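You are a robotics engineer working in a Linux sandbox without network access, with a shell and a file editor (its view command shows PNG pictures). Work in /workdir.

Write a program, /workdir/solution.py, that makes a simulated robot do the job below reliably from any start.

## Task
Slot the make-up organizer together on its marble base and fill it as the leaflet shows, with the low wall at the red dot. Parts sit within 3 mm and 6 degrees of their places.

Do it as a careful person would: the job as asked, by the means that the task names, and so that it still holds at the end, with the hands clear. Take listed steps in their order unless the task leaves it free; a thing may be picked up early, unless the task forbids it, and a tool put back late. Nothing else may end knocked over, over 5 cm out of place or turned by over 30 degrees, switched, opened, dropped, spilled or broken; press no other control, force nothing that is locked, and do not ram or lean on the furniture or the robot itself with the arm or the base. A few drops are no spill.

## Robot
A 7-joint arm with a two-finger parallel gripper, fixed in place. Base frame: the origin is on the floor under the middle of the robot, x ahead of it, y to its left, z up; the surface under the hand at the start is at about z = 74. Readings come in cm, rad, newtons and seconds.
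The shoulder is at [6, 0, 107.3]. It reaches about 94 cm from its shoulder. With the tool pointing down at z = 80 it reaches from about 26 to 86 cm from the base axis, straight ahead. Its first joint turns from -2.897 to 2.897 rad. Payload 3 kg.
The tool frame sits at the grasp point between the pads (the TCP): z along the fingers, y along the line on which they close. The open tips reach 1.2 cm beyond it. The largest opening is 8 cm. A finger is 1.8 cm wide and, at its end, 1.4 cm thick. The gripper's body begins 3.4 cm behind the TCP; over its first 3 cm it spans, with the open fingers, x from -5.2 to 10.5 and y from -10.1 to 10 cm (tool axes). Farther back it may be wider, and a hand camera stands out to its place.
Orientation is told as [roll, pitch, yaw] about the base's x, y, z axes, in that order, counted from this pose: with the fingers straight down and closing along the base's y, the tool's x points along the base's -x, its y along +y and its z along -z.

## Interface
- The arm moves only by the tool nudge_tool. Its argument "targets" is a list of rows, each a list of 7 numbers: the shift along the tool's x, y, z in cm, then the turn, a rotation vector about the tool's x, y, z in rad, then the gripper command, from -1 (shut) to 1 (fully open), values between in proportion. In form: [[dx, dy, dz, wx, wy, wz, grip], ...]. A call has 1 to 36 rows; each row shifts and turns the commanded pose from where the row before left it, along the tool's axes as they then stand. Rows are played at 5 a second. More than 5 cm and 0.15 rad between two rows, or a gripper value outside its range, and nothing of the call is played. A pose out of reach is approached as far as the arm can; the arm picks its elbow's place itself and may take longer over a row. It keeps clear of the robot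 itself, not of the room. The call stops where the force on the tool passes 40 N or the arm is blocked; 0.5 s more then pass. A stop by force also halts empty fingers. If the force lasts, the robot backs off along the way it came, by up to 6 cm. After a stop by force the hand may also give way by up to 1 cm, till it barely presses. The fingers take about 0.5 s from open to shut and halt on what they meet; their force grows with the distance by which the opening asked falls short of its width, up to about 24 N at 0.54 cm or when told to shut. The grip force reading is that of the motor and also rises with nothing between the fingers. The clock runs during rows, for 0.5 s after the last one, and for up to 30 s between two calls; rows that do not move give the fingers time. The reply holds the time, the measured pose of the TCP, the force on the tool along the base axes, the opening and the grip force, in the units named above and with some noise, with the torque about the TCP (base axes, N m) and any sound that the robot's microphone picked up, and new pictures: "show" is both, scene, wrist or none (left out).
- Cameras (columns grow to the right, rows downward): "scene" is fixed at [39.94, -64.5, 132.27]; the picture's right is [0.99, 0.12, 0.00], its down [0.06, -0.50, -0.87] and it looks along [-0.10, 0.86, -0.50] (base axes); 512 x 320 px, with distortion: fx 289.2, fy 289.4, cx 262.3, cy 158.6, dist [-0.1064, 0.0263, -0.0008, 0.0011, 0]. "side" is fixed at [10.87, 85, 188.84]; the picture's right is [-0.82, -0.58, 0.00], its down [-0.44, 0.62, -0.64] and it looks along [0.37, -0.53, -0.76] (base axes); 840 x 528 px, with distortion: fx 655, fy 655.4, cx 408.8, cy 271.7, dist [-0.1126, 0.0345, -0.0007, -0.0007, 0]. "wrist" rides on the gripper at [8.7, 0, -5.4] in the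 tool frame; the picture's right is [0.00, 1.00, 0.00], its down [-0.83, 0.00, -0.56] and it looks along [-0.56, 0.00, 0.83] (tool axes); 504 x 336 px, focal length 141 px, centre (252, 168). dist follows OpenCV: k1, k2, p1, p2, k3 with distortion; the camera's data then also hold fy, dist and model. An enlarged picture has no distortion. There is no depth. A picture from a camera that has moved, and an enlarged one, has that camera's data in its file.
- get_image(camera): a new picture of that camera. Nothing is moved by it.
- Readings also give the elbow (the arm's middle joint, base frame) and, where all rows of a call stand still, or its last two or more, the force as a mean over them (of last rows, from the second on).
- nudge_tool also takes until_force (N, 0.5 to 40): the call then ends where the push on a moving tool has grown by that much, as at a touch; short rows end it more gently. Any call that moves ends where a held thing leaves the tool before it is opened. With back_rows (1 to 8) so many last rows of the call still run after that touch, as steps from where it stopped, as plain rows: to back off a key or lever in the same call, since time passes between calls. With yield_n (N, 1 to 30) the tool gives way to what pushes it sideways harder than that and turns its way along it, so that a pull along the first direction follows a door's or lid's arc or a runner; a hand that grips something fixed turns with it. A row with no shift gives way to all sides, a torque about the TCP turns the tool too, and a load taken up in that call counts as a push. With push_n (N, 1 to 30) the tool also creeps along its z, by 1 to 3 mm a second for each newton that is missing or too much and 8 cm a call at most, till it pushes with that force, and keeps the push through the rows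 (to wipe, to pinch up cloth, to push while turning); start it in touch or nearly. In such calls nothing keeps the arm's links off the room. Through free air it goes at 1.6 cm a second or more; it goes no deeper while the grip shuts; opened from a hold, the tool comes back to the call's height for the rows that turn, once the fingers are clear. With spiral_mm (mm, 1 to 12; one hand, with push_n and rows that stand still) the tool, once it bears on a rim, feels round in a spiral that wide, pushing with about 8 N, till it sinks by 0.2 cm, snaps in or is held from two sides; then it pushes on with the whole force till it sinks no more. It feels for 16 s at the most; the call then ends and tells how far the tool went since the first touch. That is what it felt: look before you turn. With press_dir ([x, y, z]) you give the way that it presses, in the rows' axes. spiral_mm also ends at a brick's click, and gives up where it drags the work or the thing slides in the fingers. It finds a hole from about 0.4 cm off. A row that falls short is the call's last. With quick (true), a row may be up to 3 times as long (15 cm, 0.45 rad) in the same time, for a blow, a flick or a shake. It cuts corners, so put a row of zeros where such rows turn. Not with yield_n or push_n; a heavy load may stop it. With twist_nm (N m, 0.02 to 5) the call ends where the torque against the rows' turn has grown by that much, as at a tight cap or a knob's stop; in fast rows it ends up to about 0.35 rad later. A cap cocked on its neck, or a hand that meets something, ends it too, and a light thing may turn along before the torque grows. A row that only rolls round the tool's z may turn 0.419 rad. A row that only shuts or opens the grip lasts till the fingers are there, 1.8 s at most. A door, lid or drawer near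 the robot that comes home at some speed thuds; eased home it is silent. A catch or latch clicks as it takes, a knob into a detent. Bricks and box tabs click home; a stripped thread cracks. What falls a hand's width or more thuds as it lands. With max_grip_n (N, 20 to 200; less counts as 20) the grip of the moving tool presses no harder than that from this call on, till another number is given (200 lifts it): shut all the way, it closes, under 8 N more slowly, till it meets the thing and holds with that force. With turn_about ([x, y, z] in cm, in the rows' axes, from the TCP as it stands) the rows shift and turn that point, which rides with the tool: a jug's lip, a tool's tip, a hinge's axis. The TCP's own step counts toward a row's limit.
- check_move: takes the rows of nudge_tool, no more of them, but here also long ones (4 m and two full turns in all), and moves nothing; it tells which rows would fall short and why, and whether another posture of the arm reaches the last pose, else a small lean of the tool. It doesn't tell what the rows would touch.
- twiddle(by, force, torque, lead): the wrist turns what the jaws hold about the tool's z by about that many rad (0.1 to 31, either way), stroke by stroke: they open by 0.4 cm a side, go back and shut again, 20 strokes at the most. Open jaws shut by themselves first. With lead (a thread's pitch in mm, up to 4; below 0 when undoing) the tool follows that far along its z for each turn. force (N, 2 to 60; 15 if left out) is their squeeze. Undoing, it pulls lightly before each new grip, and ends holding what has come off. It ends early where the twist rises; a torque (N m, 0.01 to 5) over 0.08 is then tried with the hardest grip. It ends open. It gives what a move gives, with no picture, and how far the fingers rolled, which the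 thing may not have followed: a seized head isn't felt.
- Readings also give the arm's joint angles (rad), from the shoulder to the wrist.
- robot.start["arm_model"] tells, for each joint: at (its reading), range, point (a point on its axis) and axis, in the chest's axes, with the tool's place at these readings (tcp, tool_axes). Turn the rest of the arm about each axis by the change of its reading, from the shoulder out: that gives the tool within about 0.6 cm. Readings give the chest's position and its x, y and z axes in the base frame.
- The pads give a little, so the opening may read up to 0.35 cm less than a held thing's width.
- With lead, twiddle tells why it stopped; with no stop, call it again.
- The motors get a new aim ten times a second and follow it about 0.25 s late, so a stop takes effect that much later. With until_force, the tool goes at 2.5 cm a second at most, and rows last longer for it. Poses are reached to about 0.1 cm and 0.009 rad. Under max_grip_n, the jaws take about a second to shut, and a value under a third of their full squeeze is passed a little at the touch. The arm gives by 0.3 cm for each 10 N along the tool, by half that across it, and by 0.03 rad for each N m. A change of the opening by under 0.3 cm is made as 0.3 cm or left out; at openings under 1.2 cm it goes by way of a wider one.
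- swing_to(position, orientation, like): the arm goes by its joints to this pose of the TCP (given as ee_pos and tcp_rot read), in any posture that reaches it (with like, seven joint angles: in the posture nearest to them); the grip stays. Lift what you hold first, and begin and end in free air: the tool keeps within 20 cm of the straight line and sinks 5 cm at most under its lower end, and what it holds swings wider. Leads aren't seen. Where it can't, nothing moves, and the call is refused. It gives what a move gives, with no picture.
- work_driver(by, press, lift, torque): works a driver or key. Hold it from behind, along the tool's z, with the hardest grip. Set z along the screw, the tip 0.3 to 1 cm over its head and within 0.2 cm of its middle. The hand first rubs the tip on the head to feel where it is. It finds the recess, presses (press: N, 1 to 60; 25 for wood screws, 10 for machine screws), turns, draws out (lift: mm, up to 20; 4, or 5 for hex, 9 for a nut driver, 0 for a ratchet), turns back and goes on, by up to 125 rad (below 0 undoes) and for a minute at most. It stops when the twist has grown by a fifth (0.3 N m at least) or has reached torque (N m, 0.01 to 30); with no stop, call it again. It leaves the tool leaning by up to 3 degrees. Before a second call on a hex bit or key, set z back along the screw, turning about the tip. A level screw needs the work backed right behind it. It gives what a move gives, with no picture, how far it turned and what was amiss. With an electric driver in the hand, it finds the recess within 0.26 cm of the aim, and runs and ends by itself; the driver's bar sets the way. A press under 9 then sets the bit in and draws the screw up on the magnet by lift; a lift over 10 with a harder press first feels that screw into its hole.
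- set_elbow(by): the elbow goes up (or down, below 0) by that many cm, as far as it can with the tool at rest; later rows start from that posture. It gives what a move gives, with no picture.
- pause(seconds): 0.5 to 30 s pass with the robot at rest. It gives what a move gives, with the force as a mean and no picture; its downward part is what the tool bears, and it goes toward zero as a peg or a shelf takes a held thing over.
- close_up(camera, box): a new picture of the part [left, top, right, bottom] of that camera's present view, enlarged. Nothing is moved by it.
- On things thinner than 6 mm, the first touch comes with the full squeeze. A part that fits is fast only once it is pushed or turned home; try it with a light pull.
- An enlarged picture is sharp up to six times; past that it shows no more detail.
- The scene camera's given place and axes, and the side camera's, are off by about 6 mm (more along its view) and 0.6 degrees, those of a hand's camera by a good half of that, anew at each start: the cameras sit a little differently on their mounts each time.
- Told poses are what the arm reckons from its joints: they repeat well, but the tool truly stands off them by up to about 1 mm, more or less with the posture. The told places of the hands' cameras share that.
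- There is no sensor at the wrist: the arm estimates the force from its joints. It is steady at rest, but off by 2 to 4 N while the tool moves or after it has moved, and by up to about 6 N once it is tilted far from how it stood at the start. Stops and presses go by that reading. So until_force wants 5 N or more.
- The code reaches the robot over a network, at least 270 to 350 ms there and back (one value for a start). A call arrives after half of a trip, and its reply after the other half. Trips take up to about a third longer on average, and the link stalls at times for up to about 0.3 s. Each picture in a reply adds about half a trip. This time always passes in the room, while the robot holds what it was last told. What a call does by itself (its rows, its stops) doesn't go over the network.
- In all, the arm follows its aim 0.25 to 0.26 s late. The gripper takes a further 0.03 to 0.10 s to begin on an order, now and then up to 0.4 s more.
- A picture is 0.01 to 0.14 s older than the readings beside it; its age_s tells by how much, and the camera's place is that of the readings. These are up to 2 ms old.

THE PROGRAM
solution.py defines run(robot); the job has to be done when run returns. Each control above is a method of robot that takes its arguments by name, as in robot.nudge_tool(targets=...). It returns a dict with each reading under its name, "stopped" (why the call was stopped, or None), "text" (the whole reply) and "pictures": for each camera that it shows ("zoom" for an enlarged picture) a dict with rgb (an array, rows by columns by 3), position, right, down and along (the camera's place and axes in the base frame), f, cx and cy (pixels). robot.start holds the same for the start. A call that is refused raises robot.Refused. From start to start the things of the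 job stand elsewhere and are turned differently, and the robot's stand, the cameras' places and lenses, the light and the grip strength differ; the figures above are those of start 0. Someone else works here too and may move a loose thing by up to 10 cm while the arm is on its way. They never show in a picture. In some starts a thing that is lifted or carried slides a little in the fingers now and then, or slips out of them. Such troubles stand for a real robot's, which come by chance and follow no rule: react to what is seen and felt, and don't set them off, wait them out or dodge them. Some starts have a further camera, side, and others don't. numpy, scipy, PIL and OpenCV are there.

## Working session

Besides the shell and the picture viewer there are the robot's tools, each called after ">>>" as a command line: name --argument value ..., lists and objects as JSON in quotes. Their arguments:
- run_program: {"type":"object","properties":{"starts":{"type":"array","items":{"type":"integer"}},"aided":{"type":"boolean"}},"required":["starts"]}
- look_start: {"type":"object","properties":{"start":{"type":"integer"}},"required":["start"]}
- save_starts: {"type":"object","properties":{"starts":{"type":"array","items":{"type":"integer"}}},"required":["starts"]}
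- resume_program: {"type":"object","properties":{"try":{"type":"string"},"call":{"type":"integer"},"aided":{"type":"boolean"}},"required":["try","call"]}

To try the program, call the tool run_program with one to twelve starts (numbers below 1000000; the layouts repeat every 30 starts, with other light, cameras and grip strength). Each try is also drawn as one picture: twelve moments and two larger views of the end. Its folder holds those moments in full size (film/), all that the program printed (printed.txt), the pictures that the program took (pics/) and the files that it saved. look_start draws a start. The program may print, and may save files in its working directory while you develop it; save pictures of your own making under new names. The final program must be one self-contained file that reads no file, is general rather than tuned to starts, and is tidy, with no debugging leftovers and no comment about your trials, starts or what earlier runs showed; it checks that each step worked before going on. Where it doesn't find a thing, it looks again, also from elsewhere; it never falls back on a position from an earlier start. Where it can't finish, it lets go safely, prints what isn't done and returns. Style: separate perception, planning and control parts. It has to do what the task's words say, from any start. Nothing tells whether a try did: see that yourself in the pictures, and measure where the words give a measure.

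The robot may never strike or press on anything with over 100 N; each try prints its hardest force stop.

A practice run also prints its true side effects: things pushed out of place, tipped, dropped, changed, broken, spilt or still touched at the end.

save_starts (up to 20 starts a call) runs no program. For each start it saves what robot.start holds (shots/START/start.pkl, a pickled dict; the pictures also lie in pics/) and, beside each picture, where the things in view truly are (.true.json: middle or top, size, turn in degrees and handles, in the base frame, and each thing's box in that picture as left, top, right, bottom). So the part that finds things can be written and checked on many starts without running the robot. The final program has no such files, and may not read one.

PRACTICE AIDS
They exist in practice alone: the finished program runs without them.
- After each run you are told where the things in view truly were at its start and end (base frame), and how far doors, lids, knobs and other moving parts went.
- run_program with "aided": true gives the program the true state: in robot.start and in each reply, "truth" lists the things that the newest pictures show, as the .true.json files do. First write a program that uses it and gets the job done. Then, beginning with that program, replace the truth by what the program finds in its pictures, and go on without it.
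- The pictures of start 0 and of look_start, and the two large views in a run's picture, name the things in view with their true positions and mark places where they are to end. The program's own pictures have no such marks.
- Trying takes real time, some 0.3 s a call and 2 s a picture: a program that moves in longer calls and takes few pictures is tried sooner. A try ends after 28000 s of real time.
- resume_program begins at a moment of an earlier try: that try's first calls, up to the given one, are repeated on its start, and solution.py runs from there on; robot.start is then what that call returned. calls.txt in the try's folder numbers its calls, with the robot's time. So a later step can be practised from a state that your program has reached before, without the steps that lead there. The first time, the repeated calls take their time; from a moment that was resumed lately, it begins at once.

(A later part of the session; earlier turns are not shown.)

```bash
cd /workdir/dev; cat p75_survey.py p80_work.py
```

```text
# ======================================================================================
# Control: travelling and looking
# ======================================================================================

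class Scout:
    """Takes the camera about and keeps the scene up to date."""

    def __init__(self, hand, planner, steps):
        self.hand, self.planner, self.scene, self.steps = hand, planner, planner.scene, steps
        self.last_seen = []  # where parts went missing
        self.rounds = 0

    def travel(self, posture):
        """Goes to a posture, keeping the hand and what it holds clear of everything."""
        hand, obstacles = self.hand, self.scene.obstacles(self.hand.held)
        for _ in range(4):
            way = self.planner.route(hand.joints, posture, hand.load, obstacles)
            if way is not None:
                break
            LOG('  no route', hand.tool[:3, 3])  #DEV
            hand.shift(self.planner.escape(hand.joints, hand.load, obstacles), 1.0, until_force=12)
        if way is None or not all(hand.swing(q) for q in way):
            raise Trouble("the arm found no way")

    def go_to(self, T, like):
        """Travels to a pose of the tool, in a posture like the given one."""
        posture, _ = self.planner.posture(T, self.scene.obstacles(self.hand.held), like, 8)
        if posture is None:
            raise Trouble("a pose is out of reach")
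        self.travel(posture)
        shift, angle = gap_between(self.hand.tool, T)
        if (shift > 0.4 or angle > 0.03) and not self.hand.glide(T, 1.0, until_force=12):
            raise Trouble("the hand met something")
        self.hand.rest()

    def look(self, target, offset, points, swivel=0.0):
        """The view of these points from about this offset from a target, if it can be had."""
        posture = self.planner.viewpoint(self.hand.camera.mount, target, target + offset,
                                         self.hand.joints, swivel)
        if posture is None:
            LOG('  no viewpoint', target, offset)  #DEV
            return []
        self.travel(posture)
        self.hand.rest()
        return [self.hand.picture(points)]

    def look_around(self, target, radius):
        """Views of a place from three sides, which differ from call to call."""
        self.rounds += 1
        bearing = math.atan2(target[1], target[0]) + 0.4 * (self.rounds % 3 - 1)
        points = target + box_corners([-radius, -radius, -2], [radius, radius, 6])
        scale = np.clip(0.55 + 0.025 * radius, 0.75, 1.05)
        offsets = scale * np.array([[-15, -14, 32], [-15, 14, 32], [3, 0, 35]]) @ turn(Z * bearing).T
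        return sum((self.look(target, offset, points) for offset in offsets), [])

    def find_base(self):
        """Finds the base, and with it the camera's true place on the hand and its tint."""
        hand, scene = self.hand, self.scene
        for y in (8, -20, 36, 0, 20):
            target = np.array([62, y, scene.table])
            views = self.look(target, [-14, 0, 42], target + box_corners([-32, -38, 0], [28, 38, 0]))
            if not views:
                continue
            T, share = best_fit(scene.base_shape, [spot_base(views[0], scene.table)], views,
                                expectation([2, 2, 0.05, 0.002, 0.002, 0.1]), [1, 0.6, 0.3, 0.2], Boxes())
            LOG('spotted', T[:3, 3], '%.2f' % share)  #DEV
            if share < 0.25:
                continue
            fingers = [hand.picture(apply(hand.tool, box_corners(
                [-0.5, side * 3.8, -0.9], [1.2, side * 5.8, 1.5])), 288) for side in (1, -1)]
            outline, close = apply(T, box_corners([-9, -12, -2], [9, 12, 0])), []
            for offset, swivel in (([-3, 0, 27], 0), ([-17, 0, 22], 0),
                                   ([-4, -13, 24], 1.1), ([-4, 13, 24], -1.1)):
                close += self.look(T[:3, 3], offset, outline, swivel)
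            T, share = calibrate_wrist(hand.camera, scene.base_shape, T, close,
                                       finger_shape(hand.opening), fingers,
                                       [1, 0.7, 0.5, 0.3, 0.2, 0.1, 0.06, 0.06])
            LOG('base', T[:3, 3], '%.2f' % share, twist_between(np.eye(4), hand.camera.error))  #DEV
            if share > 0.4 and len(close) > 2:
                scene.base, hand.camera.cast = T, colour_cast(T, close)
                return views
            hand.camera.error = np.eye(4)
        raise Trouble("the base was not found")

    def find_walls(self, furniture):
        scene, views = self.scene, []
        centre = apply(furniture, np.mean(RACK_SLOTS, 0) + 3 * Z)
        for offset in ([-18, -3, 24], [-5, -14, 24], [2, -2, 26], [-16, 10, 24], [-10, -6, 28]):
            near = self.look(centre, offset, centre + box_corners([-14, -8, -3], [2, 8, 4]))
            if near:
                views += near + [self.hand.picture(centre + box_corners([2, -11, -3], [15, 11, 4]))]
            if len(views) >= 6:
                kinds = [step.kind for step in self.steps if step.kind.flat]
                found = find_walls(kinds, furniture, views, scene.obstacles())
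                if len(found) == len(kinds):
                    break
        if len(views) >= 6:
            for kind, T in ((sighting.kind, sighting.pose) for sighting in found):
                scene.parts.append(Part(kind, T))
                scene.slots.append((T @ pose(-Z * kind.height / 2), kind.shape.size[0]))
            LOG('walls', *['%s %.2f %.2f' % (s.kind.name[0], s.colour, s.edges) for s in found])  #DEV

    def zones(self, rows):
        return [apply(self.scene.base, [x, y, 0]) for k, y in enumerate(rows)
                for x in (-19, 16)[::1 - k % 2 * 2]]

    def survey(self):
        """Finds everything on the table, keeping high till that is done."""
        scene = self.scene
        views = self.find_base()
        scene.furnish(scene.base)
        scene.fixtures["leaflet"] = leaflet_shape().boxes.grown([3, 6, 1]).at(
            scene.base @ pose([19, 0, -2.6]))
        outline, from_room = apply(scene.base, box_corners([-11, -14, -2], [11, 14, 0])), []
        for zone in self.zones((-2, -40)):
            views += self.look_around(zone, 19)
            from_room.append(self.hand.room_picture(outline))
        DUMP('cal', base=scene.base, views=from_room + [self.hand.room_picture(apply(scene.base, box_corners([-15, -39, -2], [17, 39, 0])))])  #DEV
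        self.room_share = calibrate_fixed(self.hand.room_camera, scene.base_shape, scene.base, from_room, Boxes())
        self.hand.room_camera.cast = colour_cast(scene.base, from_room)
        LOG('room %.2f' % self.room_share, twist_between(np.eye(4), self.hand.room_camera.error)); SHOW('room', from_room, [(scene.base_shape, scene.base)])  #DEV
        furniture, share = find_furniture(scene.base, views)
        scene.furnish(furniture)
        leaflet, seen = find_leaflet(furniture, views)
        LOG('furniture', twist_between(scene.base, furniture), '%.2f' % share, 'leaflet', twist_between(furniture, leaflet), '%.2f' % seen)  #DEV
        if seen > 0.25:
            scene.fixtures["leaflet"] = leaflet_shape().boxes.at(leaflet)
        self.find_walls(furniture)
        self.collect(views, *scene.region(apply(scene.base, [0, -20, 0]), 45))

    def missing(self):
        kinds = [step.kind for step in self.steps]
        for part in self.scene.parts:
            kinds.remove(part.kind)
        return kinds

    def collect(self, views, low, high):
        """Adds the missing parts that these views show in a region."""
        while self.missing():
            found = find_parts(self.missing(), views, self.scene, low, high)
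            if not found:
                break
            self.scene.parts += [Part(sighting.kind, sighting.pose) for sighting in found]
            for s in found:  #DEV
                LOG('  found', s.kind.name, s.pose[:3, 3], 'tilt %.0f c%.2f e%.2f' % (math.degrees(tilt_of(s.pose)), s.colour, s.edges))  #DEV

    def lose(self, part, place=None):
        LOG('  lost', part.kind.name, part.pose[:3, 3])  #DEV
        self.scene.parts.remove(part)
        self.last_seen.append(part.pose[:3, 3] if place is None else place)

    def review(self, views):
        """Measures anew the parts that the views show well, and drops those that have gone."""
        scene = self.scene
        for part in list(scene.parts):
            if part is self.hand.held or scene.locked(part):
                continue
            cover = scene.obstacles(part)
            clear = clear_views(part, views, cover, 0.12 if part.step else 0.4)
            if len(clear) < 2:
                continue
            sighting = refit(part.kind, part.pose, clear, cover, [0.2, 0.2, 0.2, 0.03, 0.03, 0.03])
            if sighting.edges < 0.62 and not (part.step or part.kind.flat):
                sighting = max([sighting] + sight_again(part, clear, cover, scene),
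                               key=lambda other: other.evidence)
            LOG('  review', part.kind.name, 'c%.2f e%.2f' % (sighting.colour, sighting.edges), twist_between(part.pose, sighting.pose))  #DEV
            if not (sighting.convincing or sighting.possible and (part.step or part.kind.flat)):
                self.lose(part)
            elif not (part.step and scene.in_place(part.kind, sighting.pose, part.step)):
                if part.step: LOG('  unseated', part.kind.name)  #DEV
                part.pose, part.step = sighting.pose, None
        scene.take_stock(self.steps)

    def search(self):
        """Looks for missing parts: where they were last seen, then all over the table."""
        places = [(place, radius) for radius in (13, 21) for place in self.last_seen]
        for place, radius in places + [(zone, 19) for zone in self.zones((-40, -2, 38))]:
            if not self.missing():
                break
            place = np.r_[place[:2], self.scene.table + 3]
            views = self.look_around(place, radius)
            SHOW('search', views, [])  #DEV
            self.review(views)
            self.collect(views, *self.scene.region(place, radius + 4))
            self.scene.take_stock(self.steps)
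        self.last_seen = []
# ======================================================================================
# Control: picking parts up and putting them in
# ======================================================================================

class Fitter:
    """Carries out moves, checking each stage by sight and by feel."""

    # Where one try after another is made to get a part in: along it and across it.
    PROBES = np.array([0 * X, 0 * X, X, -X, Y, -Y, 2 * X, -2 * X, X + Y, -X - Y, X - Y, Y - X,
                       2 * Y, -2 * Y]) * [0.2, 0.17, 0]

    def __init__(self, scout):
        self.scout, self.hand, self.planner = scout, scout.hand, scout.planner
        self.scene = scout.scene
        self.width, self.origin = None, None  # of the grip, and where the part was taken

    @property
    def grasp(self):
        return Grasp(inverse(self.hand.in_hand), self.width, held=True)

    def check_hold(self):
        if self.hand.opening < min(self.width - 0.3, 0.6 * self.width):
            part, self.hand.held = self.hand.held, None
            self.scout.lose(part)
            self.scout.last_seen.append(self.origin)
            raise Trouble(f"the {part.kind.name} slipped out of the fingers")

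    def confirm(self, part):
        """Looks at a part from just above it. Returns the small shift that it shows."""
        scene, kind = self.scene, part.kind
        wide = self.hand.picture(part.pose[:3, 3] + box_corners([-20, -20, -4], [20, 20, 6]))
        for other in scene.loose():
            if not other.vouched and seems_gone(other, wide, scene.obstacles(other)):
                SHOW('moved', [wide], [(other.kind.shape, other.pose)])  #DEV
                other.vouched = True
                self.scout.review(self.scout.look_around(other.pose[:3, 3], 12))
                raise Trouble(f"the {other.kind.name} seems to have been moved")
        view = self.hand.picture(part.boxes.grown(0.5).corners())
        sigmas = [0.04, 0.15, 0.03, 0.03, 0.002, 0.005] if kind.flat else [0.15] * 3 + [0.01, 0.01, 0.03]
        sighting = refit(kind, part.pose, [view], scene.obstacles(part), sigmas)
        LOG('  pre c%.2f e%.2f' % (sighting.colour, sighting.edges), twist_between(part.pose, sighting.pose)); SHOW('pre', [view], [(kind.shape, sighting.pose)])  #DEV
        shift, angle = gap_between(part.pose, sighting.pose)
        if sighting.edges < 0.3 or shift > 0.6 or angle > 0.2:
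            raise Trouble(f"the {kind.name} isn't as it was")
        change, part.pose = sighting.pose @ inverse(part.pose), sighting.pose
        return change

    def pick(self, move):
        hand, part, dock = self.hand, move.part, move.take
        hand.open_to(dock.opening)
        self.scout.go_to(dock.bare, dock.posture)
        change = self.confirm(part)
        way_back = hand.tool
        if hand.glide(change @ dock.tool, 1.0, until_force=10) and hand.settle(change @ dock.tool):
            hand.open_to(0)
            hand.rest()
            LOG('  grip', hand.opening, hand.reply['gripper_force'], hand.force)  #DEV
            slack = 0.3 if dock.goal.actual is None else 0.3 + 0.42 * move.grasp.width
            if -0.38 < hand.opening - move.grasp.width < slack:
                self.width, self.origin, part.step = hand.opening, part.pose[:3, 3], None
                turned = hand.opening < move.grasp.width + 0.3
                hand.hold(part, hand.tool @ inverse(move.grasp.tool) if turned else part.pose)
                self.lift(dock.goal.lift)
                return
            hand.open_to(dock.opening)
        hand.glide(way_back, 1.0)
        raise Trouble(f"the {part.kind.name} could not be gripped")

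    def lift(self, height):
        free = self.hand.shift(Z * height, 0.5, until_force=22)
        self.check_hold()
        if not free:
            raise Trouble(f"the {self.hand.held.kind.name} sticks")

    def measure_hold(self):
        """Measures how the part sits between the fingers. Returns the wrist camera's view."""
        hand, part = self.hand, self.hand.held
        hand.rest()
        self.check_hold()
        for _ in range(3):
            expected = part.pose
            near = hand.picture(part.boxes.grown(0.8).corners(), 288)
            far = hand.room_picture(part.boxes.grown(3).corners())
            hand.hold(part, fit_held(part.kind, expected, hand.tool, near, far,
                                     self.scene.obstacles(part)))
            DUMP('held', kind=part.kind.name, T=expected, tool=hand.tool, views=[near, far], cover=vars(self.scene.obstacles(part)), fit=part.pose, truth=hand.robot.get_image(camera='wrist').get('truth') if 'truth' in hand.reply else None); SHOW('held', [far], [(part.kind.shape, part.pose)])  #DEV
            shift, angle = gap_between(expected, part.pose)
            if shift < 0.3 and angle < 0.06:
                break
        return near

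    def measure_seat(self, step, view):
        """The seat as it shows in the same pictures as the part that hangs over it."""
        scene, load = self.scene, self.hand.held.kind.shape.boxes.at(self.hand.held.pose)
        seat = scene.seat(step)
        views = [view, self.hand.picture(
            np.r_[step.kind.shape.boxes.at(seat).grown(2).corners(), load.corners()])]
        assembly = scene.assembly()
        cover = load.grown(0.05) + sum((p.boxes for p in scene.loose() if p is not self.hand.held), Boxes())
        base, share = best_fit(assembly, [scene.base], views,
                               expectation([0.2, 0.2, 0.05, 0.002, 0.002, 0.01]),
                               [0.3, 0.15, 0.08, 0.05], cover)
        LOG('  assembly %.2f' % share, twist_between(scene.base, base)); SHOW('hover', views, [(step.kind.shape, self.hand.held.pose), (assembly, base)])  #DEV
        change = base @ inverse(scene.base) if share > 0.25 else np.eye(4)
        if step.host:
            host = scene.seated(step.host)
            sighting = refit(host.kind, change @ host.pose, views,
                             load + scene.obstacles(host, self.hand.held), [0.12, 0.12, 0.03, 0.003, 0.003, 0.02])
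            LOG('  host c%.2f e%.2f' % (sighting.colour, sighting.edges), twist_between(host.pose, sighting.pose))  #DEV
            if sighting.edges > 0.3:
                change = sighting.pose @ inverse(host.pose)
        return change @ seat

    def lower(self, target, beyond):
        """Lowers the held part to a pose, or a little beyond if it meets nothing there.

        Returns how far above that pose it came to rest.
        """
        hand = self.hand
        hand.rest()
        bias, start = hand.force[2], (self.hand.held.pose - target)[2, 3]
        stops = [start - 0.8] * int(start > 2) + [0.35] + list(np.arange(0.1, -beyond - 0.11, -0.2))
        for stop in stops if beyond else stops[:-1] + [0]:
            height = (self.hand.held.pose - target)[2, 3]
            if height < stop + 0.05:
                continue
            free = hand.shift(Z * (stop - height), 0.25, until_force=8)
            hand.rest()
            self.check_hold()
            push, reached = hand.force[2] - bias, (self.hand.held.pose - target)[2, 3]
            LOG('    down', twist_between(target, self.hand.held.pose)[:3], hand.force - bias * Z)  #DEV
            if push > 4:
                hand.shift(Z * round(push / 40, 1))
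                break
            if not free:
                return max(reached - 0.4, stop)
        return reached

    def put(self, goals, step=None):
        """Brings the held part down to one of the goals over which it hangs, and lets go."""
        hand, part = self.hand, self.hand.held
        for probe in self.PROBES:
            view = self.measure_hold()
            if step:
                seat = nearest_turn(part.kind, self.measure_seat(step, view), self.hand.held.pose)
                goals = self.planner.seat_goals(step, seat)
            dock = self.planner.release(part, self.grasp, goals, np.eye(4)[None])
            if dock is None:
                raise Trouble(f"the {part.kind.name} has shifted too far in the fingers")
            goal = dock.goal
            along = unit(np.cross(goal.pose[:3, 1], Z))
            entry = shifted(dock.laden, np.c_[along, np.cross(Z, along), Z] @ (probe - 0.8 * Z))
            if not (hand.glide(shifted(entry, 0.5 * Z), 1.0, until_force=10) and hand.settle(entry)):
                raise Trouble(f"the {part.kind.name} met something")
            short = self.lower(shifted(goal.pose, Z * goal.drop), 0 if goal.drop else 0.9)
            LOG('  short %.2f drop %.1f' % (short, goal.drop))  #DEV
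            if short < (0.3 if part.kind.flat else 0.9):
                self.let_go(dock)
                return
            self.lift(dock.laden[2, 3] - hand.tool[2, 3])
        raise Trouble(f"the {part.kind.name} doesn't go in")

    def let_go(self, dock):
        part, self.hand.held = self.hand.held, None
        part.pose = dock.goal.pose
        self.hand.open_to(dock.opening)
        self.hand.shift(dock.bare[:3, 3] - dock.tool[:3, 3], 0.8, until_force=15)
        self.hand.rest()

    def check_result(self, part, step):
        """Looks from where the hand has withdrawn to, and from all sides if there is doubt."""
        view = self.hand.picture(part.boxes.grown(0.5).corners())
        along = 0.04 if part.kind.flat else 0.12
        sighting = refit(part.kind, part.pose, [view], self.scene.obstacles(part),
                         [along, 0.12, 0.12, 0.03, 0.01, 0.02])
        LOG('  done c%.2f e%.2f' % (sighting.colour, sighting.edges), twist_between(part.pose, sighting.pose)); SHOW('done', [view], [(part.kind.shape, sighting.pose)])  #DEV
        part.pose, part.handy = sighting.pose, tilt_of(sighting.pose) < 0.1
        fine = not step or self.scene.in_place(part.kind, part.pose, step)
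        if step:
            self.scene.record(part, step)
        if not (fine and sighting.convincing):
            views = self.scout.look_around(part.pose[:3, 3], 9)
            SHOW('doubt', views, [(part.kind.shape, part.pose)])  #DEV
            self.scout.review(views)

    def carry(self, dock):
        try:
            self.scout.go_to(dock.laden, dock.posture)
        finally:
            self.check_hold()

    def perform(self, move):
        LOG('== ' + move.part.kind.name, 'to seat' if move.step else 'aside', 'rough' if move.take.goal.actual is not None else '', 'from', move.part.pose[:3, 3], 'to', move.leave.goal.pose[:3, 3], 'pad', move.grasp.tool[:3, 3], 'tilts %.0f %.0f' % tuple(180 - math.degrees(tilt_of(d.tool)) for d in (move.take, move.leave)), 'cost %.1f %.1f' % (move.take.cost, move.leave.cost))  #DEV
        self.pick(move)
        if move.step:
            self.carry(move.leave)
            self.put([move.leave.goal], move.step)
            self.check_result(move.part, move.step)
        else:
            self.unload()

    def unload(self):
        """Frees the hand, by putting what it holds on a free spot."""
        part = self.hand.held
        docks = (self.planner.release(part, self.grasp, self.planner.rest_goals(part, standing),
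                                      part.kind.symmetries) for standing in (True, False))
        dock = next(filter(None, docks), None)
        if dock is None:
            self.abandon()
            return
        self.carry(dock)
        self.put([dock.goal])
        self.check_result(part, None)

    def abandon(self):
        """Sets the held part down on a free spot just as it hangs, and lets it settle."""
        part = self.hand.held
        dock = self.planner.release(part, self.grasp, self.planner.hanging_goals(part), np.eye(4)[None])
        if dock is None:
            raise Trouble(f"there is no place to leave the {part.kind.name}")
        self.carry(dock)
        self.lower(dock.goal.pose, 0.9)
        self.let_go(dock)
        self.scout.lose(part)


# ======================================================================================
# The job
# ======================================================================================

TABLE = 74.0
MOST_TROUBLES = 8  # at one step
MOST_MOVES = 70


class Job:
    def __init__(self, robot):
        self.hand, self.scene, self.steps = Hand(robot), Scene(TABLE), leaflet_steps()
        self.planner = Planner(self.hand.arm, self.scene)
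        self.scout = Scout(self.hand, self.planner, self.steps)
        self.fitter = Fitter(self.scout)

    def undone(self):
        return [step for step in self.steps if not self.scene.seated(step)]

    def inspect(self):
        """Checks from all sides that what has gone into the organizer is still in place."""
        views = self.scout.look_around(self.scene.base[:3, 3] + 4 * Z, 12)
        SHOW('final', views, [(self.scene.assembly(), self.scene.base)])  #DEV
        self.scout.review(views)

    def advance(self, step):
        """Makes one move towards a step."""
        if self.hand.held:
            self.fitter.unload()
            self.inspect()
        if self.scout.last_seen or step.kind in self.scout.missing():
            self.scout.search()
        if self.undone()[0] is not step:
            return
        move = self.planner.next_move(step)
        if move is None:
            for part in self.scene.loose():
                if part.kind is step.kind and part in self.scene.parts:
                    self.scout.review(self.scout.look_around(part.pose[:3, 3], 12))
            raise Trouble(f"there is no way to bring the {step.kind.name} to its place")
        try:
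            self.fitter.perform(move)
        except Trouble:
            move.part.troubles += 1
            if not self.hand.held and not self.scout.last_seen:
                self.scout.review(self.scout.look_around(move.part.pose[:3, 3], 10))
            raise

    def assemble(self):
        self.scout.survey()
        if self.scout.missing():
            self.scout.search()
        troubles = dict.fromkeys(self.steps, 0)
        for _ in range(MOST_MOVES):
            if not self.undone():
                self.inspect()
                if not self.undone():
                    return
            step = self.undone()[0]
            try:
                self.advance(step)
            except Trouble as trouble:
                LOG('TROUBLE', trouble); print('%.0f' % self.hand.reply['clock'], trouble)  #DEV
                troubles[step] += 1
                if troubles[step] >= MOST_TROUBLES or sum(troubles.values()) >= 3 * MOST_TROUBLES:
                    raise

    def finish(self):
        """Lets go of anything that is still held, and takes the hand clear of the work."""
        hand = self.hand
        for put_down in (self.fitter.unload, self.fitter.abandon):
            if hand.held:
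                with contextlib.suppress(Trouble):
                    put_down()
        if hand.held:
            hand.shift(-30 * Z, 0.5, until_force=8)
            hand.open_to(min(hand.opening + 2, 8))
        hand.shift(6 * Z, until_force=10)


def run(robot):
    job = Job(robot)
    try:
        job.assemble()
    except Trouble as trouble:
        print(f"Stopped: {trouble}.")
    job.finish()
    undone = [step.kind.name for step in job.undone()]
    print("Not done: " + ", ".join(undone) if undone else "The organizer is assembled and filled.")
```

```bash
cd /workdir/dev; cat build.py; cat x_drop.py; cat devtools.py; python3 build.py dev; python3 lint.py; tail -5 ../solution.py
```

```text
import sys,glob,re
# usage: build.py final | build.py dev [extra files]
parts=[open(f).read().rstrip('\n') for f in sorted(glob.glob('/workdir/dev/p[0-9][0-9]_*.py'))]
if sys.argv[1]=='final':
    src='\n\n\n'.join(parts)+'\n'
    src=''.join(l for l in src.splitlines(True) if not l.rstrip().endswith('#DEV'))
else:
    src='\n\n\n'.join(parts+[open('/workdir/dev/devtools.py').read()]+[open(f).read() for f in sys.argv[2:]])+'\n'
compile(src,'solution.py','exec'); open('/workdir/solution.py','w').write(src); print(len(src.splitlines()),'lines')
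# practice only: lets go of one wall on the way
class Enough(Exception): pass
_carry=Fitter.carry; _state={}
def carry(self,dock):
    hand=self.hand
    if not _state:
        seed=int(hand.robot.start['pictures']['scene']['rgb'].sum()); _state['rng']=rng=np.random.default_rng(seed)
        _state['n']=0; _state['k']=int(rng.choice([0,0,1,1,2,2,3,3,4,5,6]))
    if hand.held.kind.flat:
        _state['n']+=1
        if _state['n']-1==_state['k']:
            ob=self.scene.obstacles(hand.held); q,_=self.planner.posture(dock.laden,ob,dock.posture,8)
            way=[hand.joints]+self.planner.route(hand.joints,q,hand.load,ob)
            P=np.array([hand.arm.tool(w)[:3,3] for w in way]); s=np.r_[0,np.cumsum(np.linalg.norm(np.diff(P,axis=0),axis=1))]
            at=_state['rng'].uniform(.1,.8)*s[-1]
            for w,sw in zip(way[1:],s[1:]):
                if sw<at: hand.swing(w)
            hand.swing(np.array([np.interp(at,s,c) for c in np.array(way).T]))
            LOG('DROP',hand.held.kind.name,hand.held.pose[:3,3],'%.0f of %.0f'%(at,s[-1]))
            hand.open_to(1.6); hand.rest(1.0); part,hand.held=hand.held,None; self.scout.lose(part); self.scout.last_seen.append(self.origin)
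            if COLLECT:
                sc=self.scene; hand.shift(5*Z); hand.open_to(4)
                place=np.r_[part.pose[:2,3],sc.table+3]
                views=self.scout.look_around(place,13)+self.scout.look_around(place,21)
                SHOW('drop',views,[])
                views.append(hand.room_picture(place+box_corners([-20,-20,-3],[20,20,6])))
                DUMP('drop',views=views,kind=part.kind.name,place=place,base=sc.base,table=sc.table,fixtures={k:vars(v) for k,v in sc.fixtures.items()},slots=sc.slots,
                     parts=[(p.kind.name,p.pose,self.scout.steps.index(p.step) if p.step else None) for p in sc.parts],truth=hand.robot.get_image(camera='wrist').get('truth'))
                raise Enough
            raise Trouble('induced drop')
    _carry(self,dock)
Fitter.carry=carry
COLLECT=True
_run=run
def run(robot):
    try: _run(robot)
    except Enough: pass
import pickle as _pk, time as _time
np.set_printoptions(precision=3,suppress=True,linewidth=200)
_T0=_time.time(); _N=[0]
def LOG(*a):
    with open('log.txt','a') as f: print('%4.0f'%(_time.time()-_T0),*a,file=f)
def SHOW(name,views,items,cover=None):
    for v in views:
        im=v.rgb.copy()
        for (shape,T),col in zip(items,itertools.cycle([(0,255,0),(255,0,255),(0,255,255)])):
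            P,_=visible_edges(shape,T,v,v.robot+(cover if cover is not None else Boxes()))
            for u in v.project(P)[0]: cv2.circle(im,tuple(int(round(c*16)) for c in u),8,col,-1,cv2.LINE_AA,4)
        cv2.putText(im,'%d %s'%(_N[0],name),(3,12),0,.45,(255,255,0),1)
        cv2.imwrite('v%03d_%s.jpg'%(_N[0],name.replace(' ','_')),im[...,::-1]); _N[0]+=1
def DUMP(name,**k):
    k['views']=[dict(rgb=cv2.imencode('.png',v.rgb)[1],f=v.f,centre=v.centre,told=v.told,error=v.camera.error,cast=v.camera.cast,mount=v.camera.told_mount,robot=vars(v.robot)) for v in k['views']]
    _pk.dump(k,open('d%03d_%s.pkl'%(_N[0],name),'wb'))
2518 lines
unused globals ['find_fallen_wall', 'run']
unused members ['spread']
unknown members []
long lines 32
        cv2.imwrite('v%03d_%s.jpg'%(_N[0],name.replace(' ','_')),im[...,::-1]); _N[0]+=1
def DUMP(name,**k):
    k['views']=[dict(rgb=cv2.imencode('.png',v.rgb)[1],f=v.f,centre=v.centre,told=v.told,error=v.camera.error,cast=v.camera.cast,mount=v.camera.told_mount,robot=vars(v.robot)) for v in k['views']]
    _pk.dump(k,open('d%03d_%s.pkl'%(_N[0],name),'wb'))
```

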